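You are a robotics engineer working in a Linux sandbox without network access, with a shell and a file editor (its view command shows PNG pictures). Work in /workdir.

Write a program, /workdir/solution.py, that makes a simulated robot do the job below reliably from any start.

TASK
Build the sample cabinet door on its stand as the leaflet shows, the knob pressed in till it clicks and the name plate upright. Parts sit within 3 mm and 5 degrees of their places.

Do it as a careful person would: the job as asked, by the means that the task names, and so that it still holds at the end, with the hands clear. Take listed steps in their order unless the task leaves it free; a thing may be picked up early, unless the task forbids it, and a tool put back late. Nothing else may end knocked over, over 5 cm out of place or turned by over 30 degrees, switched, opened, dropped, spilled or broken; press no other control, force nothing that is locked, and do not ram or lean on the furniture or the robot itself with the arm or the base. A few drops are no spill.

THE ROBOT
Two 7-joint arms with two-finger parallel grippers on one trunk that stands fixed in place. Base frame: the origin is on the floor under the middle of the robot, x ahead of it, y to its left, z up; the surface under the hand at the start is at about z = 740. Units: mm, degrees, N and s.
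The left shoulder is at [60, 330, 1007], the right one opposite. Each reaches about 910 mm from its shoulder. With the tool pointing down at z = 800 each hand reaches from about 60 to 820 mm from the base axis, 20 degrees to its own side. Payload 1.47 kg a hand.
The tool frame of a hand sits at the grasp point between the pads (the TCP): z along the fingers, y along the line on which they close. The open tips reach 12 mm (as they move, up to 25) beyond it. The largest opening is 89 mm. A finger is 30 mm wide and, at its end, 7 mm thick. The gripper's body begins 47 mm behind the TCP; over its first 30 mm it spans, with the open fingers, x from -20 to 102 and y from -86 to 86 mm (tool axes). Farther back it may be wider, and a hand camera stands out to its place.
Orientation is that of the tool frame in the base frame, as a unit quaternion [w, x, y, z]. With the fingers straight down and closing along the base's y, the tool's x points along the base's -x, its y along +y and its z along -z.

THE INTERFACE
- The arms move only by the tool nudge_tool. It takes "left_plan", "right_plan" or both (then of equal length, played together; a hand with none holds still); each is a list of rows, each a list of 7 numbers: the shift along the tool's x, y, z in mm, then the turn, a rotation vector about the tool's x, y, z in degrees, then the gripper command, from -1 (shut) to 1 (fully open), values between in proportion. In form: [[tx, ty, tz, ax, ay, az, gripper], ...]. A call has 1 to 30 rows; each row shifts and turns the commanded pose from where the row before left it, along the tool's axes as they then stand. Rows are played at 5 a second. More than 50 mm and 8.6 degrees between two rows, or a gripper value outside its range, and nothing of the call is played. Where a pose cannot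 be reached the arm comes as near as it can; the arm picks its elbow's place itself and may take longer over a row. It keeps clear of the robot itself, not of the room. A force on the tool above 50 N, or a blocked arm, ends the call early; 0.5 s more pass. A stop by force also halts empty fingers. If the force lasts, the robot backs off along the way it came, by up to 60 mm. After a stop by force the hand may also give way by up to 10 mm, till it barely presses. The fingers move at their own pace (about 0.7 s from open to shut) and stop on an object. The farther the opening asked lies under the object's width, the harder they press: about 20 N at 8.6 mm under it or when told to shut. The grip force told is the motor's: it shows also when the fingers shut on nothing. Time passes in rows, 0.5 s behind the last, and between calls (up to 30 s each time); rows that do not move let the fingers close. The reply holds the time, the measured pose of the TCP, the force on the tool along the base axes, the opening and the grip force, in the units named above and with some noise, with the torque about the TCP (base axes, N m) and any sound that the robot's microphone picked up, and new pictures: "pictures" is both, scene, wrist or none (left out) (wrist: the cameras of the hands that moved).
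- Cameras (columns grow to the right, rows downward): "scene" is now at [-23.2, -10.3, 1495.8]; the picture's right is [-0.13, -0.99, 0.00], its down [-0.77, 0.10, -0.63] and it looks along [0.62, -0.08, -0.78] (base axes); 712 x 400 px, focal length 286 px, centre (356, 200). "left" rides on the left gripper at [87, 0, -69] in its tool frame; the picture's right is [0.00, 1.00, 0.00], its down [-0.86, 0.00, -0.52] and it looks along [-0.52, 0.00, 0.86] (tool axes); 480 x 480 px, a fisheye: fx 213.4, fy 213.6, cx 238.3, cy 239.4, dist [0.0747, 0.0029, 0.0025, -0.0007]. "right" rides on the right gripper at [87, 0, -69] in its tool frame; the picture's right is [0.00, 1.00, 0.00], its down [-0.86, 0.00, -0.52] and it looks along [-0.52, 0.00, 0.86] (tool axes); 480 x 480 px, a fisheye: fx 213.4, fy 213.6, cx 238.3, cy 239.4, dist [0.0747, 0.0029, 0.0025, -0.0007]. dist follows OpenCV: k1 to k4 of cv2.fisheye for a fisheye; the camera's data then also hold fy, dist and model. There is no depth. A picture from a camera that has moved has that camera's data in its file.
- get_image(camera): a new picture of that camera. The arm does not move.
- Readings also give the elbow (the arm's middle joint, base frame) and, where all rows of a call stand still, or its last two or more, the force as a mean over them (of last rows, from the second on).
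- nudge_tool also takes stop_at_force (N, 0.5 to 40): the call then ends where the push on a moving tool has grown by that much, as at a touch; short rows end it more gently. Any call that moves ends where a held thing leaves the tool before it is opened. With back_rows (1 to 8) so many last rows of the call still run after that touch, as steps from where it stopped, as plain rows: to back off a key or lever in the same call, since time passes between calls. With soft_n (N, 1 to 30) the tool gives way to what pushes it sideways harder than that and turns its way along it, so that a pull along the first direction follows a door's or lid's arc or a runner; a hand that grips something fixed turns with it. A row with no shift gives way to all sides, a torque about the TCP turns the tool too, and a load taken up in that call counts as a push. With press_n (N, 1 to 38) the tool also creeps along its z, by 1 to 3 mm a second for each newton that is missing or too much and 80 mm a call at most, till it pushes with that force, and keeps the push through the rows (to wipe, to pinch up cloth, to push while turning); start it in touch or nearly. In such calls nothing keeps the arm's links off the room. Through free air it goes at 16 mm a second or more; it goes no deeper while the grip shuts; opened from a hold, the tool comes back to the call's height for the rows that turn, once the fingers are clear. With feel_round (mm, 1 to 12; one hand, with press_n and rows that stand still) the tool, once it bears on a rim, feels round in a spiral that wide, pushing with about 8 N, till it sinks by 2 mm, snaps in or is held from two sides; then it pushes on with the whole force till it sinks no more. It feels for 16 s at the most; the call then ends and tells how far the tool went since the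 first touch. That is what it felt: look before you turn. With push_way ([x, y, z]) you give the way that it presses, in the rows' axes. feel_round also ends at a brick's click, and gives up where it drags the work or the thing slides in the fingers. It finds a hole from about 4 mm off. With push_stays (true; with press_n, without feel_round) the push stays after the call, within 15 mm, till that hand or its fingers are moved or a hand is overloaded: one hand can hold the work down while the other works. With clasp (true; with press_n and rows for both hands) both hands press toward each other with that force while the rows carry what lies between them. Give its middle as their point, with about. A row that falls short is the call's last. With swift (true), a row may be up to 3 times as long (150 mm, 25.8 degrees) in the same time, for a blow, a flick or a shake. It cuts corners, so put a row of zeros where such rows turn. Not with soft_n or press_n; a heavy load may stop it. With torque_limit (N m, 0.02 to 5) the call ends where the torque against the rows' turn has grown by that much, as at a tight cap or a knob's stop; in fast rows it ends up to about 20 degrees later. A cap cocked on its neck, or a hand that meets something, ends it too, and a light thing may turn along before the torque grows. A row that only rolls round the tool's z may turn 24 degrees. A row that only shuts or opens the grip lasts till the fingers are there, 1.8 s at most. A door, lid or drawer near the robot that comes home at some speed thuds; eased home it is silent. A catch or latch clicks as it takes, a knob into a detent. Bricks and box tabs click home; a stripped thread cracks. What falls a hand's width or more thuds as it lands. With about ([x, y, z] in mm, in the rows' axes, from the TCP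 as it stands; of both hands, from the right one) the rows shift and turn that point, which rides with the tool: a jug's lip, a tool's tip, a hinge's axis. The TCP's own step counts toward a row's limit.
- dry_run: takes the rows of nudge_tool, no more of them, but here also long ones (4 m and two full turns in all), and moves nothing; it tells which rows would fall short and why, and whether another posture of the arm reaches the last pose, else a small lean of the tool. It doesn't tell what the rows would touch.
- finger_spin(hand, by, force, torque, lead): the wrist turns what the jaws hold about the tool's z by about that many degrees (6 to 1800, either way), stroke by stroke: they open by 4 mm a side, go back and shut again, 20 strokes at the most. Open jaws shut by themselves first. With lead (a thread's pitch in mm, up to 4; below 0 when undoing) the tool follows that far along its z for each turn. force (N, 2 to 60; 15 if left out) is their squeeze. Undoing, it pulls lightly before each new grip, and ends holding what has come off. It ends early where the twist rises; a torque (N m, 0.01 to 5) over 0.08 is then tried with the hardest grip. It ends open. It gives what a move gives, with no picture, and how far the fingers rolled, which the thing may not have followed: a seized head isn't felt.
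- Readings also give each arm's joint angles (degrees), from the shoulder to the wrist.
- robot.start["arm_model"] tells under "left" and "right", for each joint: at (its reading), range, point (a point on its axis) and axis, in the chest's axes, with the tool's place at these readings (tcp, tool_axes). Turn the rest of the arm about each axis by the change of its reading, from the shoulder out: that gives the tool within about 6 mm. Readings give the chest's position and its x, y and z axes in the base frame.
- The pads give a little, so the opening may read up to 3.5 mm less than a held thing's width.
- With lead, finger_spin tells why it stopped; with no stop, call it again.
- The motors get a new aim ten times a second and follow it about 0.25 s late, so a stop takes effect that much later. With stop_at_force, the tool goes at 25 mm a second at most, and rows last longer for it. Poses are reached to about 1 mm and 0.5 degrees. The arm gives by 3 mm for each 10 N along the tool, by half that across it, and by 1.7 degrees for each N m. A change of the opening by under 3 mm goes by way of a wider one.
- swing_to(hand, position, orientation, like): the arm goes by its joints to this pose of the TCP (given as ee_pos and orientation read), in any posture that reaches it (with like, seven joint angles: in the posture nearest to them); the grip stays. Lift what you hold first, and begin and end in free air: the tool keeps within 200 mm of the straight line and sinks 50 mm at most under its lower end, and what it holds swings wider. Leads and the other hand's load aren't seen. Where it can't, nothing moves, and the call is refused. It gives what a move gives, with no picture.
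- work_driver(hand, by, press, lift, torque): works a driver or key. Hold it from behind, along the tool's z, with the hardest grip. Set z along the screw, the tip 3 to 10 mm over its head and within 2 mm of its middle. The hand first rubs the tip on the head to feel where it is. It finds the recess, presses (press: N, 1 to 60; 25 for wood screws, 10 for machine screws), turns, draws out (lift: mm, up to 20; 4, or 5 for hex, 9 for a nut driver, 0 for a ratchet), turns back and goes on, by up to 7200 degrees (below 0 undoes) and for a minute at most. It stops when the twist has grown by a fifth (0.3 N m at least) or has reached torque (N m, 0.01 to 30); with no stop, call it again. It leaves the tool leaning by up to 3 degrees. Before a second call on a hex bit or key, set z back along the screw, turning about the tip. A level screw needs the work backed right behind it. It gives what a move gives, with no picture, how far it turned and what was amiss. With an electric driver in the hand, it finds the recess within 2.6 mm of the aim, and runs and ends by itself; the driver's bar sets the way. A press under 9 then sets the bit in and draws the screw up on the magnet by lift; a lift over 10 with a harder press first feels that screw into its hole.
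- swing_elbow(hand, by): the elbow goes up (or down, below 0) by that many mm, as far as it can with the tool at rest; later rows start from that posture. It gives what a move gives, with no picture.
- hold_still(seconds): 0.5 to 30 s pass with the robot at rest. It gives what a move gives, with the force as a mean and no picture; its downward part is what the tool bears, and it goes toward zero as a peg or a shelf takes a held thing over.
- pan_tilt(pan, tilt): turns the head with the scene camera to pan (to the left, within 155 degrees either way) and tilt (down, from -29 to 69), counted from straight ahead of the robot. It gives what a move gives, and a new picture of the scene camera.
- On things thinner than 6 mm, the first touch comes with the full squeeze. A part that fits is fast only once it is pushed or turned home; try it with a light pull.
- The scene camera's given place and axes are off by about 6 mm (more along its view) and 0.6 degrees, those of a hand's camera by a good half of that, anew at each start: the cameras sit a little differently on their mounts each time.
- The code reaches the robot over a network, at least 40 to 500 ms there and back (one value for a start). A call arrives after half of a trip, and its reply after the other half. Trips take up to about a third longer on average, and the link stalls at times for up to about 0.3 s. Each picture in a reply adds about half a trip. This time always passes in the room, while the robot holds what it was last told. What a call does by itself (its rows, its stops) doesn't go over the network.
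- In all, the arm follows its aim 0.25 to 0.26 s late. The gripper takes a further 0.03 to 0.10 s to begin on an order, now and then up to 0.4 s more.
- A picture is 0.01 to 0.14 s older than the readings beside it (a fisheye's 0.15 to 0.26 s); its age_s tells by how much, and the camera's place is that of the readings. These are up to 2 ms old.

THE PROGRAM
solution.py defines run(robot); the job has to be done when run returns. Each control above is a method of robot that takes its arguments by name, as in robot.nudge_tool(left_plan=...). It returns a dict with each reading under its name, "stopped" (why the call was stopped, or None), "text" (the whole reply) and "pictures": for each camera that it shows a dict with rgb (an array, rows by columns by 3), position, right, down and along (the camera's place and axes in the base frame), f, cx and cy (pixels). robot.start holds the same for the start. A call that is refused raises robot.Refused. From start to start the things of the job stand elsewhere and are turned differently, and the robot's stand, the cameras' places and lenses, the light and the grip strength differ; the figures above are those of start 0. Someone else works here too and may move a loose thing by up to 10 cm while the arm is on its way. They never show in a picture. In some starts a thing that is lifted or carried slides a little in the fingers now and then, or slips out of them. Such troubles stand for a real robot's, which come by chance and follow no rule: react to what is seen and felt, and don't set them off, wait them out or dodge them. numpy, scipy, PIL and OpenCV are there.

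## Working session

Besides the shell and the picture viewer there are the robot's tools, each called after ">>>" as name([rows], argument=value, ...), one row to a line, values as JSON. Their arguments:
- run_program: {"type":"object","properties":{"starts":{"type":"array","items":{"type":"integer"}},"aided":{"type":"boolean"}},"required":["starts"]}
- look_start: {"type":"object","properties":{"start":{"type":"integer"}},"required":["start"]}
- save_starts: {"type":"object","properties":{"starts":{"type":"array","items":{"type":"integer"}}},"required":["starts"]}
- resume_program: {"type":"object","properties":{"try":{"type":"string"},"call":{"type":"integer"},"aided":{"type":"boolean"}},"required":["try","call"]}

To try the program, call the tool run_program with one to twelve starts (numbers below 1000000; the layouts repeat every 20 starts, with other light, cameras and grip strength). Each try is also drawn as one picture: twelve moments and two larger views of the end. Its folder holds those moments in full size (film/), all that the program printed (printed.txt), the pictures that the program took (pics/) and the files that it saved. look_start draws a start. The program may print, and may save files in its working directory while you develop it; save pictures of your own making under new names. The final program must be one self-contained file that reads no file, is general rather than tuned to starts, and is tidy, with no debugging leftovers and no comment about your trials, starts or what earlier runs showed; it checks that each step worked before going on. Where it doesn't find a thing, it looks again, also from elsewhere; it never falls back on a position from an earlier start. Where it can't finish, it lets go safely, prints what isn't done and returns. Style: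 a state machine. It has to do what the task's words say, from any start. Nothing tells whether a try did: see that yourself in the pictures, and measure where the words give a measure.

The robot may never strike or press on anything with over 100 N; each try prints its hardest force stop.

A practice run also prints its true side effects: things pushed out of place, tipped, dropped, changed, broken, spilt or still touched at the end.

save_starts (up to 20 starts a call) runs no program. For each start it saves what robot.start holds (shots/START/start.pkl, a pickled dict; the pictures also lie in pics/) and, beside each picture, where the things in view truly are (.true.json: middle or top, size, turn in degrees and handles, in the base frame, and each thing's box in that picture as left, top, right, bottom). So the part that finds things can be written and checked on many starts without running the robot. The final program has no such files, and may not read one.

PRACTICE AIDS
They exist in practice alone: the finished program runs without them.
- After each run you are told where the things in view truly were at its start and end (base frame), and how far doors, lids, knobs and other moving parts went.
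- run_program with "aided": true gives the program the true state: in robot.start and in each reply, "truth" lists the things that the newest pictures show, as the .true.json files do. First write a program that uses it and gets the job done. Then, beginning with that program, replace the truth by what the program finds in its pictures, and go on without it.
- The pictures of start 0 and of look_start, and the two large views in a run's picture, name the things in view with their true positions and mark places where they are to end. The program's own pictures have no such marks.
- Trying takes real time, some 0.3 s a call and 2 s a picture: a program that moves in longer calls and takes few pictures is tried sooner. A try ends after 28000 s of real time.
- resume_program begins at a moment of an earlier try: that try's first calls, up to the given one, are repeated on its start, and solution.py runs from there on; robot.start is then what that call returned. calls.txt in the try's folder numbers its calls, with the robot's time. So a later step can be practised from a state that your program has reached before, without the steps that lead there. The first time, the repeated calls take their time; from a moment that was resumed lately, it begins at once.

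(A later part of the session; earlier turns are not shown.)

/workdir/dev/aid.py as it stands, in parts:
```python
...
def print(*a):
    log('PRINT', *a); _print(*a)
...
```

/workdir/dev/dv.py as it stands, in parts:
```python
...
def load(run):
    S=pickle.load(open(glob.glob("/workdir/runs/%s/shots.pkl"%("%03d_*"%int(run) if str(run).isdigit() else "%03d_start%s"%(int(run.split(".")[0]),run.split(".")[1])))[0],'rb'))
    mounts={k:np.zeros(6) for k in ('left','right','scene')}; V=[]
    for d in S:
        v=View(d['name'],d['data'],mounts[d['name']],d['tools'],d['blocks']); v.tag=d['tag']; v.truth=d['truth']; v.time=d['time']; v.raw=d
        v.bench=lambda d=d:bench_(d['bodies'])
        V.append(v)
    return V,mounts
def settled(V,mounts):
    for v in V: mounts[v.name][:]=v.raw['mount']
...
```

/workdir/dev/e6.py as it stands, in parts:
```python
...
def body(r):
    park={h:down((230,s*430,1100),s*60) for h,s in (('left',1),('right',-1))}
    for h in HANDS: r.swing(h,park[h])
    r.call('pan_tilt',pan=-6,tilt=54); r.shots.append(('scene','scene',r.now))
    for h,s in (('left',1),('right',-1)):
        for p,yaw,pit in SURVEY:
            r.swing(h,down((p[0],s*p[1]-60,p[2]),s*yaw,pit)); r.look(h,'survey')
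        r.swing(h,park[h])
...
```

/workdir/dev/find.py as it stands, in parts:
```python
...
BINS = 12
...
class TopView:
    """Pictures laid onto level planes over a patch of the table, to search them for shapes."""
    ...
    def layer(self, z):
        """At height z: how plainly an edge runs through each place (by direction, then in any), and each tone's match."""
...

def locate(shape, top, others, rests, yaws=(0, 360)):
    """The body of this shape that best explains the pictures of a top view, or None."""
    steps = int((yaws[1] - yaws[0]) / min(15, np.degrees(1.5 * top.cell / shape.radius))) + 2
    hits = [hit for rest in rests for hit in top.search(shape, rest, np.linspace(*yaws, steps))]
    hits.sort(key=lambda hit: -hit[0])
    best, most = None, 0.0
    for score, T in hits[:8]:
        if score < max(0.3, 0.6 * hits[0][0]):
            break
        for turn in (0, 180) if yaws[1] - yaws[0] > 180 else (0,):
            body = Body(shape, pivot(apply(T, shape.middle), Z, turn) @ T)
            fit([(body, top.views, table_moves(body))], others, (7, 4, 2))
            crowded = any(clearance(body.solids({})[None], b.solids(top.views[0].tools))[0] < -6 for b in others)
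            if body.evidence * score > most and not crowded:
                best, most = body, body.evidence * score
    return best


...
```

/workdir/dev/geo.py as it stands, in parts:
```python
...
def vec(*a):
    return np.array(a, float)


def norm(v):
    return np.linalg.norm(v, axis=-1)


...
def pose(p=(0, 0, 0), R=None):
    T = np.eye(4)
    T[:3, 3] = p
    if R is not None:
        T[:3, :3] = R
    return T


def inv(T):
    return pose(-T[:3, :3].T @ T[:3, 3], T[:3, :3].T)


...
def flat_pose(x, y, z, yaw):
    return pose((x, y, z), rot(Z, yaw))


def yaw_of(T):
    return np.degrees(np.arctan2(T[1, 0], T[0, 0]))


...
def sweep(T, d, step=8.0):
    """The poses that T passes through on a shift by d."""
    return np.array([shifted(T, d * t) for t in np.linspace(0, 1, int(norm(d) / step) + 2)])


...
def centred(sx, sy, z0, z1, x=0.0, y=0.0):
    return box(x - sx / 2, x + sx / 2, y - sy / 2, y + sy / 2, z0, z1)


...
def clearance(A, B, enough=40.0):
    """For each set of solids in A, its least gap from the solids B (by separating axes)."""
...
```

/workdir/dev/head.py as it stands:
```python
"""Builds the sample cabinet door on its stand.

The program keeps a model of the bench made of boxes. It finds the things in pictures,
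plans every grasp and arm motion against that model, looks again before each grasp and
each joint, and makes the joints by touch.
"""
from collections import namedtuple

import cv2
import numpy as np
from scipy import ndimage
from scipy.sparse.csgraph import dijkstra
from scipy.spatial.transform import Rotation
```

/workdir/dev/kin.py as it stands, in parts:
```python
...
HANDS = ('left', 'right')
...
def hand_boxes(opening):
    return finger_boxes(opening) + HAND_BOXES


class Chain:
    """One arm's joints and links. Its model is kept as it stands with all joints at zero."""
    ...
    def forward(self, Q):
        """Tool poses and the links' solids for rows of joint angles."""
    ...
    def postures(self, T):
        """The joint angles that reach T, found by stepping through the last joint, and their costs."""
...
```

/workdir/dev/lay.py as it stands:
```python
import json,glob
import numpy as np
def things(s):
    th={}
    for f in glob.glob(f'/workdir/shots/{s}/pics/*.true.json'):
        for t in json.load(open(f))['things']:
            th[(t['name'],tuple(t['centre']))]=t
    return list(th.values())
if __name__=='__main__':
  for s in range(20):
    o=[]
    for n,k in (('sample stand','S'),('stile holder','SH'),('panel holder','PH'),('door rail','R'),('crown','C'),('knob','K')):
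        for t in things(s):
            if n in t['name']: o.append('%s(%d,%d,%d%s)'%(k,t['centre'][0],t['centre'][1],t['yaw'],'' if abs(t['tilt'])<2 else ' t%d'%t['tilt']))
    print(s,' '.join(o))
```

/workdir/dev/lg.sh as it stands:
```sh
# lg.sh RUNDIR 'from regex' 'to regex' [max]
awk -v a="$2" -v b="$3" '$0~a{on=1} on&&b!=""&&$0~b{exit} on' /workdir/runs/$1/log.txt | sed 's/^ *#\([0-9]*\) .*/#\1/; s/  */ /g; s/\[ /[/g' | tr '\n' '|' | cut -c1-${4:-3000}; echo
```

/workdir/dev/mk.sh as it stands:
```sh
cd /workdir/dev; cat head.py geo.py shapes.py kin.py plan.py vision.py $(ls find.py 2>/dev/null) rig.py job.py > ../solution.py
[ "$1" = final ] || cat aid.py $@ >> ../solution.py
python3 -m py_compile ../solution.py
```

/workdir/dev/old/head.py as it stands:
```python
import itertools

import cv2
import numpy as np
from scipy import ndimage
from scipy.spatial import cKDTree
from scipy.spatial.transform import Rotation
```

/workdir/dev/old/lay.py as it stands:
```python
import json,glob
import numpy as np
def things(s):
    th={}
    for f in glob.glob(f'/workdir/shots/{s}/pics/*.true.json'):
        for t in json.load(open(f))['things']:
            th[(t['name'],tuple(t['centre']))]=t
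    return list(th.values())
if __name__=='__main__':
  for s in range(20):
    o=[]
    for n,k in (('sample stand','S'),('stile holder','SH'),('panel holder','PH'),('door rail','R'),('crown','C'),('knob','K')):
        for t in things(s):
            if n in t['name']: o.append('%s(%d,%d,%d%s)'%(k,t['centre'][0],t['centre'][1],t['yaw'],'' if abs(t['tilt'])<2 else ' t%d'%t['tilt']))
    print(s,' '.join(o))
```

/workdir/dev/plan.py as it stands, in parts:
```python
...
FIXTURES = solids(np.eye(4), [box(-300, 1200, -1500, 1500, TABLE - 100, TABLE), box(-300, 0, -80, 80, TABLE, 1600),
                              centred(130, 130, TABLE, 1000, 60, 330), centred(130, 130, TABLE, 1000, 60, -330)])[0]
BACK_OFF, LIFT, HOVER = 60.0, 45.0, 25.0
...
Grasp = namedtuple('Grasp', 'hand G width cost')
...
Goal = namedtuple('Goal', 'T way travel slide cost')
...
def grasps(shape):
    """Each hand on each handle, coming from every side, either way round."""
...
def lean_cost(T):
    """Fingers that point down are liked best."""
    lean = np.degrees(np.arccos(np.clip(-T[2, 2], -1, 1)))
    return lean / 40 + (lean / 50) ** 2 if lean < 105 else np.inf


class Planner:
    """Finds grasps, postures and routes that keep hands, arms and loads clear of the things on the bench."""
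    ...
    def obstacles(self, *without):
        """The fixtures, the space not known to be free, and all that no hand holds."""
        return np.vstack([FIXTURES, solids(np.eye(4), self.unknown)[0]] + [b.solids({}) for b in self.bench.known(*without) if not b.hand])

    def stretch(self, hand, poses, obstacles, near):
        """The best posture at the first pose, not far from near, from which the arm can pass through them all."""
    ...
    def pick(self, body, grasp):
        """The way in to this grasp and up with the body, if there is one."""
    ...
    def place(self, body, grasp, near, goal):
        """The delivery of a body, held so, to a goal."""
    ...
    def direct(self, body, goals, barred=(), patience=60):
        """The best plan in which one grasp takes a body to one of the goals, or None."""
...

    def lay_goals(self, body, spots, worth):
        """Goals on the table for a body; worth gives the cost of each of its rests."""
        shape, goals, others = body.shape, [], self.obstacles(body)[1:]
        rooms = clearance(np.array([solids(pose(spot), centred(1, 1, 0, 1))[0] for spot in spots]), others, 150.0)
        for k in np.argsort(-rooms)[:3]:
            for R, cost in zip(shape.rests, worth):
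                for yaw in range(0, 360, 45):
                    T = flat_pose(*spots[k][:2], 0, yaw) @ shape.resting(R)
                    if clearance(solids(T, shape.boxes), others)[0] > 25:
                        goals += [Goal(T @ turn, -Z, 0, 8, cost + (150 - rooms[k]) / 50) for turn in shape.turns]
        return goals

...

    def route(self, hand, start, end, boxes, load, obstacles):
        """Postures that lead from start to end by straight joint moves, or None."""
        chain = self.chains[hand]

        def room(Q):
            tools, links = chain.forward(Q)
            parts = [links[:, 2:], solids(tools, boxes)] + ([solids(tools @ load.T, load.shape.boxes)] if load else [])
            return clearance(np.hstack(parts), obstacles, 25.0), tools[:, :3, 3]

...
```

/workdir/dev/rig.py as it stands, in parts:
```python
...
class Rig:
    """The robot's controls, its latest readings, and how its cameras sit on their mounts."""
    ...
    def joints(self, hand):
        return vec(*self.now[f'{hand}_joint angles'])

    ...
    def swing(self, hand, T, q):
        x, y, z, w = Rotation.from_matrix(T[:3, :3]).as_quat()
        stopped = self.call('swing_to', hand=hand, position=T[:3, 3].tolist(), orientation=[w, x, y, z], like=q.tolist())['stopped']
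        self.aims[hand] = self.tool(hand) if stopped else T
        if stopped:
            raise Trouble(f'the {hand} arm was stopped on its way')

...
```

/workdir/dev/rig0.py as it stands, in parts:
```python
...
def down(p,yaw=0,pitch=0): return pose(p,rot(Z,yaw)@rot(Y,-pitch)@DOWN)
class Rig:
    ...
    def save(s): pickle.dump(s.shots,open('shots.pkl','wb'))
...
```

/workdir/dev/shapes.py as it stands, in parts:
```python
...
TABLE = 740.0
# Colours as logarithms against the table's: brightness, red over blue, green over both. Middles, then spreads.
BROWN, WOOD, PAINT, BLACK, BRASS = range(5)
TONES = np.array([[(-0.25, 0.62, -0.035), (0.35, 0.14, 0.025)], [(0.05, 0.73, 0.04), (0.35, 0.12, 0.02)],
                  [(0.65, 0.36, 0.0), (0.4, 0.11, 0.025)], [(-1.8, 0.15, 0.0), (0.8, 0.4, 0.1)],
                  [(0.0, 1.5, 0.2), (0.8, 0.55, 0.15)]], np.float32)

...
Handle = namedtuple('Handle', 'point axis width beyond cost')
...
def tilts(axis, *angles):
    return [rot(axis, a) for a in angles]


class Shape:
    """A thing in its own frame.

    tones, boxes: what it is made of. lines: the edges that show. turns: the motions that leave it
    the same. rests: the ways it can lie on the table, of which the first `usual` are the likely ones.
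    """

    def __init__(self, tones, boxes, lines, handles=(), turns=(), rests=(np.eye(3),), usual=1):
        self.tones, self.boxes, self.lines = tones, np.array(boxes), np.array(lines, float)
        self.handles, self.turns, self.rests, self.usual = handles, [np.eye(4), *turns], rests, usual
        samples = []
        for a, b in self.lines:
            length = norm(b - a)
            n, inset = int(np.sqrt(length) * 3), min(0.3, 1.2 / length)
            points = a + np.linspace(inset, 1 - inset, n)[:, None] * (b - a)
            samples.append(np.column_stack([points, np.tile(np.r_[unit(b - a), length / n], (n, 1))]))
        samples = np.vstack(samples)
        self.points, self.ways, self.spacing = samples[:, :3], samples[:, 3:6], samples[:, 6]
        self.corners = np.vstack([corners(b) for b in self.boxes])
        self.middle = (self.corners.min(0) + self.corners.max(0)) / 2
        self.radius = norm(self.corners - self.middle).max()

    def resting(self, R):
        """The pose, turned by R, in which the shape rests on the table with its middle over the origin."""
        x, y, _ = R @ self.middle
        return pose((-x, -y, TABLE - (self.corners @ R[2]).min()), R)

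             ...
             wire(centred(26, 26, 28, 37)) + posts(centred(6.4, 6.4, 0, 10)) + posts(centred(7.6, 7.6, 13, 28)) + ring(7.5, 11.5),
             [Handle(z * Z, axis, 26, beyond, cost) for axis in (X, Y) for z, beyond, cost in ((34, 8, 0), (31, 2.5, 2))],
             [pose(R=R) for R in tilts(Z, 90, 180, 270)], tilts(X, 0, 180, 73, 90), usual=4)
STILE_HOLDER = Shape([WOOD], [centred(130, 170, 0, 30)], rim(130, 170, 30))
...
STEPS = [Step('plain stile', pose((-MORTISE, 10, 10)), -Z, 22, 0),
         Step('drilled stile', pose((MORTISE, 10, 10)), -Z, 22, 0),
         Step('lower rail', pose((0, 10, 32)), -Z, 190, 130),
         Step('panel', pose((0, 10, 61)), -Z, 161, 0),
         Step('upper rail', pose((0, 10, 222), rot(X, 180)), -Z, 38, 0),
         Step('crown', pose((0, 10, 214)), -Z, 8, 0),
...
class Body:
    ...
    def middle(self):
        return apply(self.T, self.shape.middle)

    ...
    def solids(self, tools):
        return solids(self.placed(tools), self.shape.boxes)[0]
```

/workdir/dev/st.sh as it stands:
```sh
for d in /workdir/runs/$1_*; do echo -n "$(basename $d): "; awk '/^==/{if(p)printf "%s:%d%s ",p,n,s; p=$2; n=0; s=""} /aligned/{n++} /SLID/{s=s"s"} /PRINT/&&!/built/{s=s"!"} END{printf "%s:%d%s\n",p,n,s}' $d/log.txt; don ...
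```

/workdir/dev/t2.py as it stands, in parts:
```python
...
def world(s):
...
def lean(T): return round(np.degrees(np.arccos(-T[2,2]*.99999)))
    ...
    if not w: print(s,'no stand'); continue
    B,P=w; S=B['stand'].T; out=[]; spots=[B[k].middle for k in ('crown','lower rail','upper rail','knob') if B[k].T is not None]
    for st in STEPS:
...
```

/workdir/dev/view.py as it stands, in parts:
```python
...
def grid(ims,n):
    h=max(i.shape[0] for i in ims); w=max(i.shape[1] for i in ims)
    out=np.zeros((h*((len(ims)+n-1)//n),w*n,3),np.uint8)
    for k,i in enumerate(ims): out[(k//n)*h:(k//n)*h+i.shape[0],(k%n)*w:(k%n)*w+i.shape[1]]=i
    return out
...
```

```bash
cd /workdir/dev; cat > t9.py <<'E'
from t2 import *
for s in map(int,sys.argv[1:]):
    B,P=world(s); S=B['stand'].T
    print(s,'leaflet',B['leaflet'].T[:3,3],yaw_of(B['leaflet'].T),[ (t['centre'],t['size'],t['tilt']) for t in things(s) if t['name']=='leaflet'])
    for st in STEPS[:6]: B[st.part].T=S@st.seat
    b=B['knob']; n=0; res={}
    for g in grasps(b.shape):
        T=b.T@g.G
        if not np.isfinite(lean_cost(T)): continue
        way_in=sweep(T,-BACK_OFF*T[:3,2]); who=[k for k,o in B.items() if o.T is not None and clearance(solids(way_in,hand_boxes(g.width+16)),o.solids({})).min()<3]
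        if clearance(solids(way_in,hand_boxes(g.width+16)),FIXTURES).min()<3: who.append('table')
        r='hit '+','.join(who) if who else 'noIK' if not len(P.chains[g.hand].postures(T)[0]) else 'ok' if P.pick(b,g) else 'stretch'
        res.setdefault(r,[]).append('%s%d'%(g.hand[0],lean(T)))
    for r,v in res.items(): print('   ',r,len(v),sorted(set(v))[:14])
E
python3 t9.py 0 12 14 16
```

```text
0 leaflet [ 695. -177.  740.] -90.0 []
    hit leaflet 96 ['l0', 'l15', 'l30', 'l45', 'l60', 'l75', 'r0', 'r15', 'r30', 'r45', 'r60', 'r75']
    hit leaflet,table 32 ['l105', 'l45', 'l60', 'l75', 'l90', 'r105', 'r45', 'r60', 'r75', 'r90']
    hit stand,stile holder,leaflet,table 20 ['l105', 'l75', 'l90', 'r105', 'r75', 'r90']
    hit stand,stile holder,leaflet 4 ['l75', 'r75']
    hit stile holder,leaflet,table 26 ['l105', 'l45', 'l60', 'l75', 'l90', 'r105', 'r45', 'r60', 'r75', 'r90']
    hit stile holder,leaflet 6 ['l45', 'l75', 'r45', 'r75']
    hit stand,leaflet,lower rail,plain stile,drilled stile,table 4 ['l105', 'r105']
    hit stand,leaflet,lower rail,plain stile,drilled stile,panel,table 16 ['l105', 'l75', 'l90', 'r105', 'r75', 'r90']
    hit stand,leaflet,lower rail,plain stile,drilled stile,panel 4 ['l75', 'r75']
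    hit stand,leaflet,lower rail,upper rail,plain stile,drilled stile,panel,table 4 ['l60', 'r60']
    hit leaflet,lower rail,upper rail,plain stile,drilled stile,panel 4 ['l60', 'r60']
    hit stand,leaflet,crown,lower rail,upper rail,plain stile,drilled stile,panel,table 2 ['l45', 'r45']
    hit leaflet,crown,upper rail,plain stile,drilled stile,panel 4 ['l45', 'r45']
    hit stand,leaflet,crown,upper rail,panel 2 ['l30', 'r30']
    hit leaflet,crown,upper rail,panel 6 ['l30', 'r30']
    hit leaflet,crown 8 ['l15', 'r15']
    hit stand,leaflet,crown,lower rail,upper rail,plain stile,drilled stile,panel 2 ['l45', 'r45']
12 leaflet [ 684.01 -210.4   740.  ] -89.0 [([764.0, -209.0, 873.0], [420.0, 193.0, 265.0], 0)]
    hit table 140 ['l0', 'l105', 'l15', 'l30', 'l45', 'l60', 'l75', 'l90', 'r0', 'r105', 'r15', 'r30', 'r45', 'r60']
    hit stile holder,table 40 ['l105', 'l30', 'l45', 'l60', 'l75', 'l90', 'r105', 'r30', 'r45', 'r60', 'r75', 'r90']
    ok 4 ['l0']
    noIK 4 ['r0']
    hit leaflet,table 52 ['l105', 'l15', 'l30', 'l45', 'l60', 'l75', 'l90', 'r105', 'r15', 'r30', 'r45', 'r60', 'r75', 'r90']
14 leaflet [686. -77. 740.] -90.0 []
    hit stile holder,table 90 ['l103', 'l28', 'l43', 'l58', 'l73', 'l74', 'l75', 'l78', 'l82', 'l86', 'l88', 'l90', 'r103', 'r28']
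    hit stand,stile holder,lower rail,plain stile,table 8 ['l92', 'r92']
    hit stand,stile holder,lower rail,plain stile,panel,table 16 ['l62', 'l77', 'r62', 'r77']
    hit stand,stile holder,crown,upper rail,plain stile,panel,table 4 ['l47', 'r47']
    hit stile holder,crown,upper rail,plain stile,panel,table 4 ['l47', 'r47']
    hit stand,stile holder,crown,upper rail,plain stile,table 2 ['l32', 'r32']
    hit stile holder,crown,upper rail,plain stile,table 2 ['l32', 'r32']
    hit stile holder 28 ['l13', 'l17', 'l2', 'l28', 'r13', 'r17', 'r2', 'r28']
    hit stand,stile holder,crown,upper rail,plain stile 2 ['l32', 'r32']
    hit stile holder,crown,upper rail,plain stile 2 ['l32', 'r32']
    hit table 72 ['l102', 'l73', 'l74', 'l75', 'l78', 'l82', 'l86', 'l90', 'l94', 'l98', 'r102', 'r73', 'r74', 'r75']
    hit stand,table 16 ['l102', 'l105', 'l98', 'r102', 'r105', 'r98']
    hit stand,stile holder,plain stile,table 4 ['l105', 'r105']
    hit stand,stile holder,leaflet,plain stile,table 4 ['l105', 'r105']
    hit stand,stile holder,leaflet,table 22 ['l102', 'l90', 'l94', 'l98', 'r102', 'r90', 'r94', 'r98']
    hit stile holder,leaflet,table 4 ['l94', 'r94']
16 leaflet [ 680. -216.  740.] -90.0 []
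    hit leaflet 68 ['l0', 'l15', 'l30', 'l45', 'l60', 'l75', 'r0', 'r15', 'r30', 'r45', 'r60', 'r75']
    hit crown,upper rail,plain stile,panel 10 ['l0', 'l30', 'l45', 'r0', 'r30', 'r45']
    hit leaflet,crown,upper rail 4 ['l15', 'r15']
    hit crown,lower rail,upper rail,plain stile,panel 8 ['l15', 'l30', 'l45', 'r15', 'r30', 'r45']
    hit stand,crown,lower rail,upper rail,plain stile,panel 8 ['l30', 'l45', 'l60', 'r30', 'r45', 'r60']
    hit stand,crown,lower rail,upper rail,plain stile,panel,table 2 ['l45', 'r45']
    hit stand,lower rail,plain stile,panel,table 20 ['l105', 'l60', 'l75', 'l90', 'r105', 'r60', 'r75', 'r90']
    hit stand,lower rail,plain stile,panel 4 ['l75', 'r75']
    hit stand,lower rail,plain stile,table 4 ['l105', 'r105']
    hit leaflet,table 32 ['l105', 'l45', 'l60', 'l75', 'l90', 'r105', 'r45', 'r60', 'r75', 'r90']
    hit leaflet,crown 8 ['l15', 'r15']
    hit leaflet,crown,drilled stile 10 ['l30', 'l45', 'r30', 'r45']
    hit stand,leaflet,crown,drilled stile 4 ['l30', 'l45', 'r30', 'r45']
    hit stand,leaflet,crown,drilled stile,table 2 ['l45', 'r45']
    hit stand,leaflet,drilled stile 4 ['l60', 'r60']
    hit stand,panel holder,leaflet,drilled stile,table 4 ['l60', 'r60']
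    hit stand,leaflet,drilled stile,name plate 4 ['l75', 'r75']
    hit stand,panel holder,leaflet,drilled stile,name plate,table 20 ['l105', 'l75', 'l90', 'r105', 'r75', 'r90']
    hit stand,stile holder,leaflet,table 20 ['l105', 'l75', 'l90', 'r105', 'r75', 'r90']
    hit stand,stile holder,leaflet 4 ['l75', 'r75']
```

```bash
cd /workdir; tail -32 runs/020_start5/calls.txt | cut -c1-260; cat > dev/t10.py <<'E'
from t2 import *
V,m=load('20.5'); v=V[84]; B=v.bench(); d=v.raw
ch={h:Chain(d['model'][h],pose((0,0,1007))) for h in HANDS}; P=Planner(ch,B)
b=B['name plate']; print(d['joints'],d['tools']['right'])
S=B['stand'].T; st=STEPS[-1]
g=Grasp('right',inv(b.T),70,0)
dl=P.place(b,g,d['joints']['right'],Goal(S@st.seat,-Z,22,0,0)); print(dl.stretch.q,dl.stretch.T)
path=P.route('right',d['joints']['right'],dl.stretch.q,hand_boxes(70),b,P.obstacles()); print(path)
for a,c in zip(path,path[1:]): print(ch['right'].forward(np.linspace(a,c,7))[0][:,:3,3])
E
cd dev; python3 t10.py
```

```text
370 671.0 s nudge_tool
371 672.1 s hold_still
372 673.4 s nudge_tool
373 674.4 s nudge_tool
374 676.3 s nudge_tool
375 677.5 s hold_still
376 677.6 s get_image
377 680.5 s swing_to
378 682.3 s swing_to
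379 684.1 s swing_to
380 685.0 s nudge_tool
381 686.5 s swing_to
382 688.0 s swing_to
383 689.1 s hold_still
384 689.3 s get_image
385 691.9 s nudge_tool
386 695.1 s nudge_tool
387 696.3 s hold_still
388 696.4 s get_image
389 699.0 s nudge_tool
390 700.6 s nudge_tool
391 703.3 s nudge_tool
392 704.4 s hold_still
393 704.5 s get_image
394 705.8 s hold_still
395 705.9 s get_image
396 710.4 s swing_to
397 712.5 s swing_to
398 714.4 s swing_to
399 716.1 s swing_to
400 719.4 s swing_to
401 721.6 s swing_to
{'left': array([  19.2,  -62.4,  -21.6,  134.4,  -19.8,  105.5, -116.6]), 'right': array([  88. ,  -37.8,  -94.9,  137.5,  -58. ,   37.9, -157.1])} [[  -0.95   -0.19    0.25  519.3 ]
 [  -0.19    0.98    0.05 -367.1 ]
 [  -0.26    0.     -0.97  841.9 ]
 [   0.      0.      0.      1.  ]]
[ 157.21  -57.6  -112.06   84.76  -44.55   86.07   39.  ] [[   0.95    0.17   -0.26  568.15]
 [   0.16   -0.99   -0.04 -115.14]
 [  -0.26    0.     -0.97  845.8 ]
 [   0.      0.      0.      1.  ]]
[[  88.    -37.8   -94.9   137.5   -58.     37.9  -157.1 ]
 [ 135.29  -41.63 -119.7    71.    -33.39   78.63 -114.  ]
 [ 157.21  -57.6  -112.06   84.76  -44.55   86.07   39.  ]]
[[ 519.06 -366.66  841.81]
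 [ 563.97 -391.85  865.54]
 [ 602.41 -409.73  891.28]
 [ 634.74 -419.75  918.87]
 [ 661.22 -421.59  948.38]
 [ 681.93 -415.16  979.99]
 [ 696.65 -400.61 1013.85]]
[[ 696.65 -400.61 1013.85]
 [ 688.43 -348.41  980.08]
 [ 674.42 -297.13  948.58]
 [ 654.94 -247.54  919.4 ]
 [ 630.41 -200.31  892.56]
 [ 601.31 -156.02  868.04]
 [ 568.17 -115.17  845.82]]
```

```bash
cd /workdir/dev; cat > x4.py <<'E'
def experiment(b):
    r=b.rig.robot; now=r.start
    print(now['right_joint angles'], now['right_ee_pos'])
    ch=b.rig.chains['right']
    def sw(q):
        T=ch.forward(q)[0][0]
        try:
            b.rig.swing('right',T,vec(*q)); print('ok',q,'->',b.rig.joints('right'))
        except Trouble as e: print('REFUSED',q,e)
    a=vec(135.29,-41.63,-119.7,71.,-33.39,78.63,-114.); c=vec(157.21,-57.6,-112.06,84.76,-44.55,86.07,39.)
    sw((b.rig.joints('right')+a)/2); sw(a); sw(c)
    for t in (0.25,0.5,0.75,1): sw(a+(c-a)*t)
E
cat > x4b.py <<'E'
import types
_init=Rig.__init__
def init(self,robot):
    robot.start.setdefault('arm_model',pickle.load(open('/workdir/shots/5/start.pkl','rb'))['arm_model']) if 'arm_model' not in robot.start else None
    _init(self,robot)
Rig.__init__=init
E
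sh mk.sh x4.py; python3 -c "
import pickle
d=pickle.load(open('/workdir/shots/5/start.pkl','rb')); print(d.keys())"
```

```text
dict_keys(['stopped', 'text', 'time', 'left_ee_pos', 'left_orientation', 'left_contact_force', 'left_ft_torque', 'left_opening', 'left_gripper_force', 'left_joint angles', 'left_elbow', 'right_ee_pos', 'right_orientation', 'right_contact_force', 'right_ft_torque', 'right_opening', 'right_gripper_force', 'right_joint angles', 'right_elbow', 'chest position', 'chest axes', 'head pan, tilt', 'pictures', 'arm_model'])
```

>>> resume_program(try="020_start5", call=395, aided=true)

```text
start 5: the program ran to its end; ended at 722 s after 7 calls; force stops 0; side effects: sd plate is still touched; picture: runs/021_start5/film.png
truly, at the start (base frame, mm): sample stand middle [525.0, -122.0, 756.0], turned 100.0 degrees; plain stile middle [558.0, 87.0, 854.0], turned -90.0 degrees; drilled stile middle [505.0, 153.0, 854.0], turned -90.0 degrees; door rail middle [333.0, -301.0, 759.0], turned 77.0 degrees; door rail middle [367.0, -105.0, 759.0], turned -93.0 degrees; door panel middle [594.0, -350.0, 814.0], turned -78.0 degrees; crown moulding middle [261.0, -116.0, 751.0], turned -92.0 degrees; name plate middle [520.0, -366.0, 773.0], turned -78.0 degrees; square knob middle [361.0, -2.0, 758.0], turned -137.0 degrees; stile holder middle [500.0, 120.0, 755.0], turned -90.0 degrees; slate strip middle [476.0, 237.0, 746.0], turned -87.0 degrees; amber strip middle [526.0, 237.0, 746.0], turned -94.0 degrees; panel holder middle [559.0, -357.0, 754.0], turned -78.0 degrees; pearl strip middle [576.0, 237.0, 746.0], turned -88.0 degrees; wick cup middle [516.0, -486.0, 769.0], turned -90.0 degrees; black strip middle [491.0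, 377.0, 746.0], turned -88.0 degrees
truly, at the end (base frame, mm): sample stand middle [525.0, -122.0, 756.0], turned 100.0 degrees; plain stile middle [618.0, -127.0, 773.0], turned 153.0 degrees; drilled stile middle [502.0, -48.0, 856.0], turned 100.0 degrees; door rail middle [514.0, -123.0, 791.0], turned 100.0 degrees; door rail middle [515.0, -124.0, 943.0], turned -80.0 degrees; door panel middle [515.0, -124.0, 867.0], turned -80.0 degrees; crown moulding middle [515.0, -124.0, 964.0], turned -80.0 degrees; name plate middle [566.0, -116.0, 815.0], turned 100.0 degrees; square knob middle [522.0, -40.0, 915.0], turned -80.0 degrees; leaflet middle [790.0, -114.0, 873.0], turned -95.0 degrees; panel holder middle [559.0, -358.0, 754.0], turned -78.0 degrees; stile holder middle [500.0, 120.0, 755.0], turned -90.0 degrees; pearl strip middle [576.0, 237.0, 746.0], turned -88.0 degrees; amber strip middle [526.0, 237.0, 746.0], turned -94.0 degrees; square stone tile middle [641.0, 237.0, 746.0], turned -96.0 degrees; slate strip middle [476.0, 237.0, 746.0], turned -87.0 degrees
[88.2, -37.9, -94.8, 137.1, -57.8, 38.5, -157.1] [519.7, -367.8, 842.7]
ok [ 111.75  -39.77 -107.25  104.05  -45.59   58.56 -135.55] -> [ 111.   -41.6 -105.7  103.7  -47.4   59.8 -134.9]
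ok [ 135.29  -41.63 -119.7    71.    -33.39   78.63 -114.  ] -> [ 134.   -43.6 -116.3   70.4  -36.2   79.9 -112.7]
ok [ 157.21  -57.6  -112.06   84.76  -44.55   86.07   39.  ] -> [ 157.3  -58.2 -111.7   84.3  -44.8   86.6   38.9]
ok [ 140.77  -45.62 -117.79   74.44  -36.18   80.49  -75.75] -> [ 140.1  -47.7 -114.9   73.6  -39.    82.1  -74.6]
ok [ 146.25  -49.62 -115.88   77.88  -38.97   82.35  -37.5 ] -> [ 145.6  -50.8 -114.1   77.7  -40.5   83.2  -36.7]
ok [ 151.73  -53.61 -113.97   81.32  -41.76   84.21    0.75] -> [ 151.1  -54.4 -112.7   81.5  -42.9   84.6    1.1]
ok [ 157.21  -57.6  -112.06   84.76  -44.55   86.07   39.  ] -> [ 157.   -58.1 -111.5   84.8  -45.2   86.3   39.2]
```

```bash
cd /workdir; sh dev/lg.sh 020_start23 '== drilled' '== lower' 6000 | sed 's/aligned/a/g; s/entered/e/g'; sh dev/st.sh 020; sh dev/st.sh 019
```

```text
== drilled stile right 19 7.39 lean [30. 30.] 0.0 22 t 198.7|#22| seen 1.11 0.8 0.86 132.66|#23| seen 0.56 0.12 0.69 162.39| grip 18.9 28.1|#24|#25| held [0.4 -0.1 -0.1] [0.1 0.1 -0. ] 0.62 61.32 61.32 |#26|#27| held [-0.2 0.1 0.7] [-0.1 0.3 0.2] 0.74 100.25 100.25 | door [-0.1 -0.9] -0.22 0.77 286.52|#28|#29| held [-0.4 0.3 0.7] [-0.1 0.2 0.3] 0.77 102.23 102.23 | door [0.4 0.1] 0.08 0.79 300.29| a [0.8 0. 24.8] [-0.5, 0.4, -0.8]| e [1.3 -0.3 21.3] [0.5, -1.3, -0.7]|#30|#31| held [0.1 0.3 0.7] [-0.2 0.2 0.2] 0.77 102.09 102.09 | a [-0.9 -0.3 25.1] [0.4, 0.5, -1.9]| e [-1.2 -0.1 21.3] [0.1, 0.3, 1.1]| a [1.5 0.1 24.7] [0.0, 0.5, -1.1]| e [1.7 0.4 21.2] [-0.3, 0.4, 1.2]| a [0.7 1.5 25. ] [-0.3, -0.1, -0.6]| e [0.1 1.5 19.8] [0.0, 0.6, -1.0]| a [-0.1 -0.5 25.4] [0.3, -0.7, -1.5]| e [-0.3 -0.4 21.3] [-0.4, -0.4, -0.7]| a [0.4 -0.3 24.3] [0.0, -1.1, -1.3]| e [0.4 0.1 21.4] [0.6, -0.5, 0.2]| a [1.1 -1.1 24.6] [-0.8, 0.1, -2.3]| e [0.6 -0.3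 21.4] [-0.7, 0.0, 0.2]|#32|#33| held [-0.1 0.2 0.5] [-0.2 0.2 0.2] 0.77 102.32 102.32 | a [-0.1 -2. 25.4] [-0.8, -0.3, -1.4]| e [-1. -1.4 21.4] [0.2, -0.1, -0.1]| a [2.1 0.3 24.7] [-0.3, 0.9, -1.1]| e [2.5 1. 21.2] [-0.2, -0.1, 0.5]| a [3.1 1.8 24.4] [-0.7, 0.6, -1.6]| e [2.7 2.5 21.1] [-0.7, -0.4, -0.4]| a [1.3 2. 24.4] [-1.0, 0.1, 0.0]| e [0.4 2.5 20.5] [-0.7, 0.3, -1.1]| a [-1.3 0.3 24.5] [0.2, 0.3, -1.3]| e [-1.5 0.3 20.7] [0.8, -0.6, 0.0]| a [-2.1 -0.5 24.5] [1.7, 0.1, -1.4]| e [-3. -0.4 21.7] [0.8, -0.2, -0.4]|#34|#35| held [0.1 0.4 0.9] [-0.1 0.2 0.3] 0.76 103.99 103.99 | a [-2.1 0. 25. ] [1.4, 0.0, -0.4]| e [-2.8 0.2 21.2] [0.3, -0.4, 0.5]| a [-1.5 -1.3 24.7] [-0.1, 0.3, -0.7]| e [-1.5 -1. 21. ] [-0.3, -1.0, 0.5]| a [-0.5 -2.1 24.7] [-0.5, -1.0, 0.7]| e [-0.5 -2.2 21. ] [-0.2, -0.2, 0.9]| a [0.7 -2.1 24.7] [0.1, 0.4, -0.4]| e [-0.5 -2. 21.3] [0.5, 0.4, 0.8]| a [1. -0.8 25. ] [0.2, -0.4, -1.6]| e [1.9 -1.2 21.1] [0.4, 0.4, 0.2]|PRINT drilled stile: the part does not go in|#36|#37| held [0. 0.3 0.8] [-0. 0.1 0.3] 0.76 105.83 105.83 | door [-0.4 -0.1] -0.07 0.76 286.85|#38|#39| held [-0.3 0.3 0.6] [-0.1 0. 0.2] 0.75 100.97 100.97 | door [0.6 0. ] -0.09 0.81 305.03| a [-0.2 -1.3 25.2] [0.8, 0.4, -0.5]| e [-0.6 -1.5 20.9] [1.0, 0.1, 0.0]|#40|#41| held [-0.2 0.1 0.7] [-0.1 -0. 0.1] 0.75 99.49 99.49 | a [-0.9 -0.3 25. ] [-0.3, 0.3, -0.4]| e [-0.8 -0.2 21.2] [-0.8, 0.1, 0.8]| a [2.1 -0.3 25.1] [0.4, 0.2, -1.6]| e [0.6 -0.1 21.2] [-0.5, -0.6, 0.3]| a [0.2 -0.5 24.8] [0.8, 0.1, 0.4]| e [-0.5 -0.4 21. ] [0.0, -0.2, 0.6]| a [-0.6 0.9 24.8] [0.5, -0.8, -1.6]| e [-1.3 0.6 21.2] [0.2, -0.6, -0.1]| a [-1.5 -0.5 24.7] [0.3, -0.4, -1.0]| e [-1.4 -0.8 21.1] [-0.7, -0.3, -0.1]| a [-1. -1.5 24.8] [0.2, 0.0, -0.8]| e [-1.2 -1. 21. ] [0.4, -0.5, 0.4]|#42|#43| held [-0.2 0.3 0.5] [-0.1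 -0. 0.2] 0.77 102.28 102.28 | a [0.5 -0.4 26.1] [0.6, -0.7, -0.5]| e [0.7 -0.5 21.1] [-0.8, 0.0, 0.0]| a [1.5 -0.7 25.2] [-0.8, 0.2, -1.2]| e [2. -0.5 21.3] [-0.2, -0.7, 0.2]| a [1.7 2.6 25.7] [-0.1, 0.2, -0.9]| e [1.6 1.7 21. ] [-0.5, -0.5, -0.2]| a [-0. 0.4 24.8] [-0.5, 0.5, -1.1]| e [-0.6 1.3 11.4] [0.0, -0.3, -0.8]| on [-0.6 1.3 0.3] [-0.1, 0.1, -1.1]| pressed [-1.8 2.9 -1. ] [-1.7, -0.8, 10.4]|#44| sits 0.95 0.51 0.89 56.74|

020_start12: plain:2s drilled:1 lower:1 panel:1 upper:1 crown:1!!!!!
020_start23: plain:1 drilled:29! lower:1 panel:1 upper:1 crown:1 knob:3 name:1s
020_start5: plain:1s drilled:2 lower:1 panel:1 upper:1s crown:1 knob:1 name:0!!!!!
019_start3: plain:1 drilled:2 lower:1 panel:19! upper:1 crown:1 knob:144!!!!!!!!!
```

```bash
cd /workdir; grep -h "sits" runs/019*/log.txt runs/020*/log.txt | tr -s ' ' | tr '\n' '|'; echo; grep -h "seen" runs/019*/log.txt runs/020*/log.txt | awk '{printf "%s/%s/%s ", $2,$3,$4}' | cut -c1-1500; echo; grep -h "   !" runs/020*/log.txt | cut -c1-200 | awk '{$3=""; print}' | sort | uniq -c | sort -rn | head
```

```text
 sits 1.55 0.25 0.75 37.03| sits 1.95 0.25 0.87 37.07| sits 1.54 0.31 0.78 118.95| sits 0.34 0.06 0.53 58.59| sits 2.13 0.69 0.74 86.74| sits 0.76 0.3 0.91 156.36| sits 1.65 0.28 0.91 56.48| sits 0.71 0.11 0.91 101.2| sits 1.08 0.11 0.92 118.21| sits 0.91 0.38 0.76 56.32| sits 0.78 0.16 0.87 81.95| sits 3.09 0.33 0.93 121.49| sits 1.54 0.36 0.88 57.44| sits 0.95 0.51 0.89 56.74| sits 0.41 0.23 0.93 120.09| sits 0.21 0.17 0.86 56.21| sits 0.53 0.38 0.88 82.11| sits 1.83 0.19 0.93 121.41| sits 2.46 0.24 0.9 42.89| sits 1.45 0.25 0.89 68.03| sits 0.72 0.26 0.91 57.24| sits 1.3 0.36 0.77 87.11| sits 1.18 0.21 0.93 81.2| sits 0.23 0.12 0.87 57.06| sits 0.46 0.81 0.82 84.24| sits 0.95 0.25 0.92 122.23| sits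 2.06 0.54 0.81 58.7|
1.27/0.15/0.69 0.33/0.26/0.71 1.59/0.33/0.74 0.65/0.14/0.7 0.81/0.08/0.87 0.42/0.08/0.83 0.31/0.15/0.83 0.41/0.24/0.77 0.41/0.01/0.85 0.28/0.05/0.8 0.57/0.03/0.94 0.17/0.01/0.87 0.91/0.94/0.56 0.95/0.78/0.46 0.46/0.04/0.81 0.29/0.39/0.69 0.66/0.28/0.92 1.09/0.1/0.88 0.28/0.07/0.87 0.15/0.05/0.79 0.54/0.22/0.91 0.58/0.13/0.87 0.42/0.09/0.88 0.19/0.04/0.87 1.03/0.18/0.87 0.31/0.13/0.69 0.86/0.05/0.85 0.36/0.2/0.79 1.11/0.8/0.86 0.56/0.12/0.69 1.63/0.0/0.88 0.43/0.03/0.82 0.72/0.17/0.9 0.52/0.1/0.79 1.42/0.01/0.86 0.14/0.09/0.85 1.07/0.01/0.84 0.45/0.11/0.63 1.06/0.44/0.84 0.82/0.1/0.7 0.99/0.11/0.89 0.87/0.2/0.8 1.52/0.09/0.73 0.93/0.17/0.65 2.29/0.44/0.84 0.53/0.17/0.75 1.21/0.04/0.89 0.38/0.11/0.79 0.48/0.14/0.89 0.58/0.13/0.79 1.34/0.07/0.89 0.5/0.09/0.85 0.66/0.07/0.94 0.16/0.0/0.88 0.96/0.48/0.61 0.13/0.53/0.73 0.32/0.47/0.84 2.44/0.96/0.58 

      2 ! nudge_tool  {'heard': 'snap'}
```

```bash
cd /workdir/dev; mkdir -p old/c3; cp *.py old/c3/; python3 - <<'E'
import re
def sub(f,a,b,n=1):
    s=open(f).read(); assert s.count(a)>=1,(f,a); open(f,'w').write(s.replace(a,b) if n==0 else s.replace(a,b,n))
sub('shapes.py',"BROWN, WOOD, PAINT, BLACK, BRASS = range(5)","BROWN, WOOD, PAINT, BLACK, BRASS, BARE = range(6)")
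sub('shapes.py',"[(0.0, 1.5, 0.2), (0.8, 0.55, 0.15)]], np.float32)","[(0.0, 1.5, 0.2), (0.8, 0.55, 0.15)], [(-0.1, 0.03, 0.0), (0.4, 0.12, 0.03)]], np.float32)")
sub('shapes.py','''the same. rests: the ways it can lie on the table, of which the first `usual` are the likely ones.
    """

    def __init__(self, tones, boxes, lines, handles=(), turns=(), rests=(np.eye(3),), usual=1):
''','''the same. rests: the ways it can lie on the table, of which the first `usual` are the likely ones.
    lays: the ways to set it down, where they are not the rests.
    """

    def __init__(self, tones, boxes, lines, handles=(), turns=(), rests=(np.eye(3),), usual=1, lays=None):
''')
sub('shapes.py',"        samples = []\n","        self.lays, samples = lays or rests, []\n")
sub('shapes.py',"for z, beyond, cost in ((34, 8, 0), (31, 2.5, 2))],","for z, beyond, cost in ((34, 8, 0), (31, 2.5, 2))]\n             + [Handle(18.5 * Z, Z, 37, 6, 4)],")
sub('shapes.py',"tilts(X, 0, 180, 73, 90), usual=4)","tilts(X, 0, 180, 73, 90), usual=4, lays=tilts(X, 73, 112, 0))")
s=open('plan.py').read()
a=s.index("    def lay_goals"); b=s.index("    def route")
s=s[:a]+'''    def lay_goals(self, body, spots):
        """Goals for a body on the roomiest of these spots of the table: a list for each way to set it down."""
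        shape, others = body.shape, self.obstacles(body)[1:]
        rooms = clearance(solids(np.array([pose((*spot, TABLE + 20)) for spot in spots]), centred(1, 1, 0, 1)), others, 130.0)
        goals = [[] for _ in shape.lays]
        for k in np.argsort(-rooms, kind='stable')[:3]:
            for R, some in zip(shape.lays, goals):
                for yaw in range(0, 360, 45):
                    T = flat_pose(*spots[k], 0, yaw) @ shape.resting(R)
                    if clearance(solids(T, shape.boxes), others)[0] > 25:
                        some += [Goal(T @ turn, -Z, 0, 8, (130 - rooms[k]) / 50) for turn in shape.turns]
        return goals

    def by_table(self, body, goals, spots, barred):
        """The best plan that lays a body down so that a second grasp can take it to the goals."""
        start, stops = body.T, []
        for some in filter(None, self.lay_goals(body, spots)):
            body.T = some[0].T
            onward = self.direct(body, goals, patience=5)
            body.T = start
            if onward or abs(some[0].T[2, :3] @ start[2, :3]) < 0.9:
                stops += [goal._replace(cost=goal.cost + (onward.cost if onward else 30)) for goal in some]
        return self.direct(body, stops, barred)

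'''+s[b:]
open('plan.py','w').write(s)
sub('find.py','def locate(','''def bare_spots(views):
    """The places before the robot round which the pictures show nothing but table, nearest the middle first."""
    top = TopView(views, (180, 560), (-520, 380), 5)
    bare = np.pad(top.layer(TABLE)[BINS + 1 + BARE] > 0.6, 1)
    room = ndimage.distance_transform_edt(bare)[1:-1, 1:-1] * top.cell
    spots = [vec(top.xs[i], top.ys[j]) for i, j in np.argwhere(room > 60) if i % 8 == j % 8 == 0]
    return sorted(spots, key=lambda spot: norm(spot - (380, 0)))


def locate(''')
sub('t2.py',"spots=[B[k].middle for k in","spots=[vec(330,150)]+[B[k].middle[:2] for k in")
E
cat > t11.py <<'E'
from dv import *
ims=[]
for r in sys.argv[1:]:
    V,m=load(r); settled(V,m); vs=[v for v in V if 'survey' in v.tag][:13]
    top=TopView(vs,(180,560),(-520,380),5); L=top.layer(TABLE)[BINS+1+BARE]
    im=np.dstack([L*255]*3).astype(np.uint8)
    for x,y in bare_spots(vs): im[int((x-180)/5),int((y+520)/5)]=(255,0,0)
    ims.append(cv2.resize(im[::-1,::-1],None,fx=3,fy=3,interpolation=cv2.INTER_NEAREST))
save('/workdir/v.png',grid(ims,2))
E
python3 t11.py 19 20.5 20.12 20.23; timeout 400 python3 t2.py 12 14
```

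```text
12 plain r19 6.3 l30/30 | drill l19 5.5 l15/15 | lower r19 7.6 l15/15 s91 | panel r6 1.3 l0/0 | upper r19 1.3 l0/0 | crown r45 2.4 l0/0 | knob via[l26 37.1 l0/68 s3 up-0.4] l26 14.6 l22/90(39s) | name  r70 6.8 l15/15
14 plain l19 4.2 l15/15 | drill l19 6.6 l30/30 | lower r19 8.8 l15/15 s91 | panel r6 3.8 l15/15 | upper r19 3.6 l15/15 | crown r45 6.0 l0/0 | knob NONE(20s) | name  r70 4.8 l15/15
```

View /workdir/v.png

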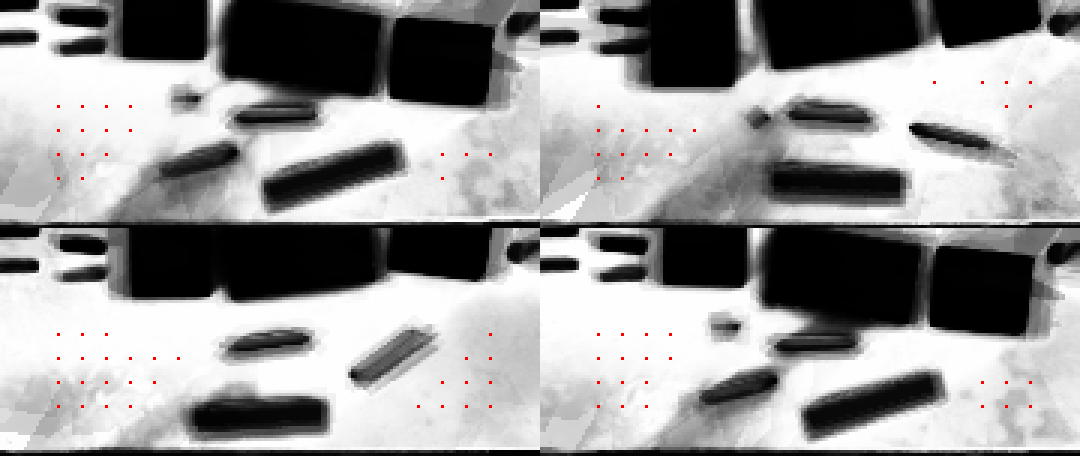

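```bash
cd /workdir/dev; cat > t12.py <<'E'
from t2 import *
B,P=world(14); S=B['stand'].T
for st in STEPS[:6]: B[st.part].T=S@st.seat
b=B['knob']; print(b.T, B['stile holder'].T); print([t for t in things(14) if 'knob' in t['name'] or 'stile holder' in t['name']][:2])
for g in grasps(b.shape):
    T=b.T@g.G
    if g.hand!='left' or lean(T)>35: continue
    way_in=sweep(T,-BACK_OFF*T[:3,2]); s=solids(way_in,hand_boxes(g.width+9))
    print(g.width,g.cost,lean(T),T[:3,0],{k:round(c,1) for k,o in B.items() if o.T is not None and (c:=clearance(s,o.solids({})).min())<5},round(clearance(s,FIXTURES).min(),1))
E
python3 t12.py | cut -c1-330
```

```text
[[ -0.98   0.06  -0.18 488.38]
 [ -0.19  -0.29   0.94 162.63]
 [  0.     0.96   0.29 744.59]
 [  0.     0.     0.     1.  ]] [[  0.16   0.99   0.   597.  ]
 [ -0.99   0.16   0.   199.  ]
 [  0.     0.     1.   740.  ]
 [  0.     0.     0.     1.  ]]
[{'name': 'square knob', 'centre': [485.0, 180.0, 750.0], 'size': [26.0, 26.0, 37.0], 'yaw': -169.0, 'tilt': 73, 'foot_top_z': [732.0, 768.0], 'box': [194, 206, 208, 225]}, {'name': 'stile holder', 'centre': [597.0, 199.0, 755.0], 'size': [130.0, 170.0, 30.0], 'yaw': -81.0, 'tilt': 0, 'foot_top_z': [740.0, 770.0], 'box': [174, 2
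26 0 32 [ 0.16 -0.83 -0.53] {'stand': np.float64(-20.6), 'stile holder': np.float64(-4.4), 'crown': np.float64(-11.0), 'upper rail': np.float64(1.4), 'knob': np.float64(4.5), 'plain stile': np.float64(-11.5)} 0.2
26 0 32 [-0.16  0.83  0.53] {'stile holder': np.float64(-4.4), 'crown': np.float64(-11.0), 'upper rail': np.float64(1.4), 'knob': np.float64(4.5), 'plain stile': np.float64(-11.5)} 0.2
26 0 17 [ 0.18 -0.94 -0.29] {'stile holder': np.float64(-3.8), 'knob': np.float64(4.5)} 3.0
26 0 17 [-0.18  0.94  0.29] {'stile holder': np.float64(-3.8), 'knob': np.float64(4.5)} 3.0
26 0 2 [ 0.19 -0.98 -0.03] {'stile holder': np.float64(-3.7), 'knob': np.float64(4.5)} 6.5
26 0 2 [-0.19  0.98  0.03] {'stile holder': np.float64(-3.7), 'knob': np.float64(4.5)} 6.5
26 0 13 [ 0.19 -0.96  0.22] {'stile holder': np.float64(-3.6), 'knob': np.float64(4.5)} 3.9
26 0 13 [-0.19  0.96 -0.22] {'stile holder': np.float64(-3.6), 'knob': np.float64(4.5)} 3.9
26 0 28 [ 0.17 -0.87  0.47] {'stile holder': np.float64(-3.5), 'knob': np.float64(4.5)} 0.9
26 0 28 [-0.17  0.87 -0.47] {'stile holder': np.float64(-3.5), 'knob': np.float64(4.5)} 0.9
26 2 32 [ 0.16 -0.83 -0.53] {'stand': np.float64(-16.8), 'stile holder': np.float64(-4.2), 'crown': np.float64(-11.6), 'upper rail': np.float64(1.2), 'knob': np.float64(4.5), 'plain stile': np.float64(-11.8)} 4.0
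26 2 32 [-0.16  0.83  0.53] {'stile holder': np.float64(-4.2), 'crown': np.float64(-11.6), 'upper rail': np.float64(1.2), 'knob': np.float64(4.5), 'plain stile': np.float64(-11.8)} 4.0
26 2 17 [ 0.18 -0.94 -0.29] {'stile holder': np.float64(-3.9), 'knob': np.float64(4.5)} 7.4
26 2 17 [-0.18  0.94  0.29] {'stile holder': np.float64(-3.9), 'knob': np.float64(4.5)} 7.4
26 2 2 [ 0.19 -0.98 -0.03] {'stile holder': np.float64(-3.8), 'knob': np.float64(4.5)} 11.2
26 2 2 [-0.19  0.98  0.03] {'stile holder': np.float64(-3.8), 'knob': np.float64(4.5)} 11.2
26 2 13 [ 0.19 -0.96  0.22] {'stile holder': np.float64(-3.6), 'knob': np.float64(4.5)} 8.4
26 2 13 [-0.19  0.96 -0.22] {'stile holder': np.float64(-3.6), 'knob': np.float64(4.5)} 8.4
26 2 28 [ 0.17 -0.87  0.47] {'stile holder': np.float64(-3.5), 'knob': np.float64(4.5)} 4.9
26 2 28 [-0.17  0.87 -0.47] {'stile holder': np.float64(-3.5), 'knob': np.float64(4.5)} 4.9
37 4 34 [-0.88 -0.02 -0.48] {'knob': np.float64(4.5)} -10.1
37 4 34 [0.88 0.02 0.48] {'knob': np.float64(4.5)} -10.1
37 4 23 [-0.96 -0.11 -0.25] {'knob': np.float64(4.5)} -7.1
37 4 23 [0.96 0.11 0.25] {'knob': np.float64(4.5)} -7.1
37 4 17 [-0.98 -0.19 -0.  ] {'crown': np.float64(-3.5), 'knob': np.float64(4.5)} -3.6
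37 4 17 [0.98 0.19 0.  ] {'crown': np.float64(-3.5), 'knob': np.float64(4.5)} -3.6
37 4 23 [-0.93 -0.26  0.25] {'stile holder': np.float64(-3.7), 'crown': np.float64(-3.8), 'knob': np.float64(4.5), 'plain stile': np.float64(1.7)} -7.1
37 4 23 [ 0.93  0.26 -0.25] {'stile holder': np.float64(-3.7), 'crown': np.float64(-3.8), 'knob': np.float64(4.5), 'plain stile': np.float64(1.7)} -7.1
37 4 34 [-0.82 -0.31  0.48] {'stile holder': np.float64(-14.0), 'knob': np.float64(4.5)} -10.1
37 4 34 [ 0.82  0.31 -0.48] {'stile holder': np.float64(-24.1), 'knob': np.float64(4.5)} -10.1
```

>>> look_start(start=14)

```text
time: 0.0
left_ee_pos: [390.4, 248.4, 1067.1]
left_orientation: [0.0, 0.0, 1.0, 0.0]
left_contact_force: [0.0, 0.5, 0.0]
left_ft_torque: [-0.02, 0.0, -0.01]
left_opening: 88.8
left_gripper_force: 0.0
left_joint angles: [35.1, -28.4, -16.4, 126.0, -7.8, 81.5, -158.3]
left_elbow: [-7.4, 397.5, 1290.5]
right_ee_pos: [426.8, -178.8, 1023.4]
right_orientation: [0.0, 0.0, 1.0, 0.0]
right_contact_force: [-0.2, 0.4, 0.3]
right_ft_torque: [-0.05, 0.0, 0.01]
right_opening: 88.9
right_gripper_force: 0.1
right_joint angles: [81.9, -26.4, -49.8, 123.0, -20.5, 75.7, -139.4]
right_elbow: [86.1, -435.0, 1284.2]
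chest position: [-0.2, -0.1, 1007.1]
chest axes: [[1.0, -0.0004, 0.0], [0.0004, 1.0, 0.0], [0.0, 0.0, 1.0]]
head pan, tilt: [-5.3, 55.3]
pictures: runs/022_start14/pics/000_scene.png, runs/022_start14/pics/000_right.png, runs/022_start14/pics/000_left.png
```

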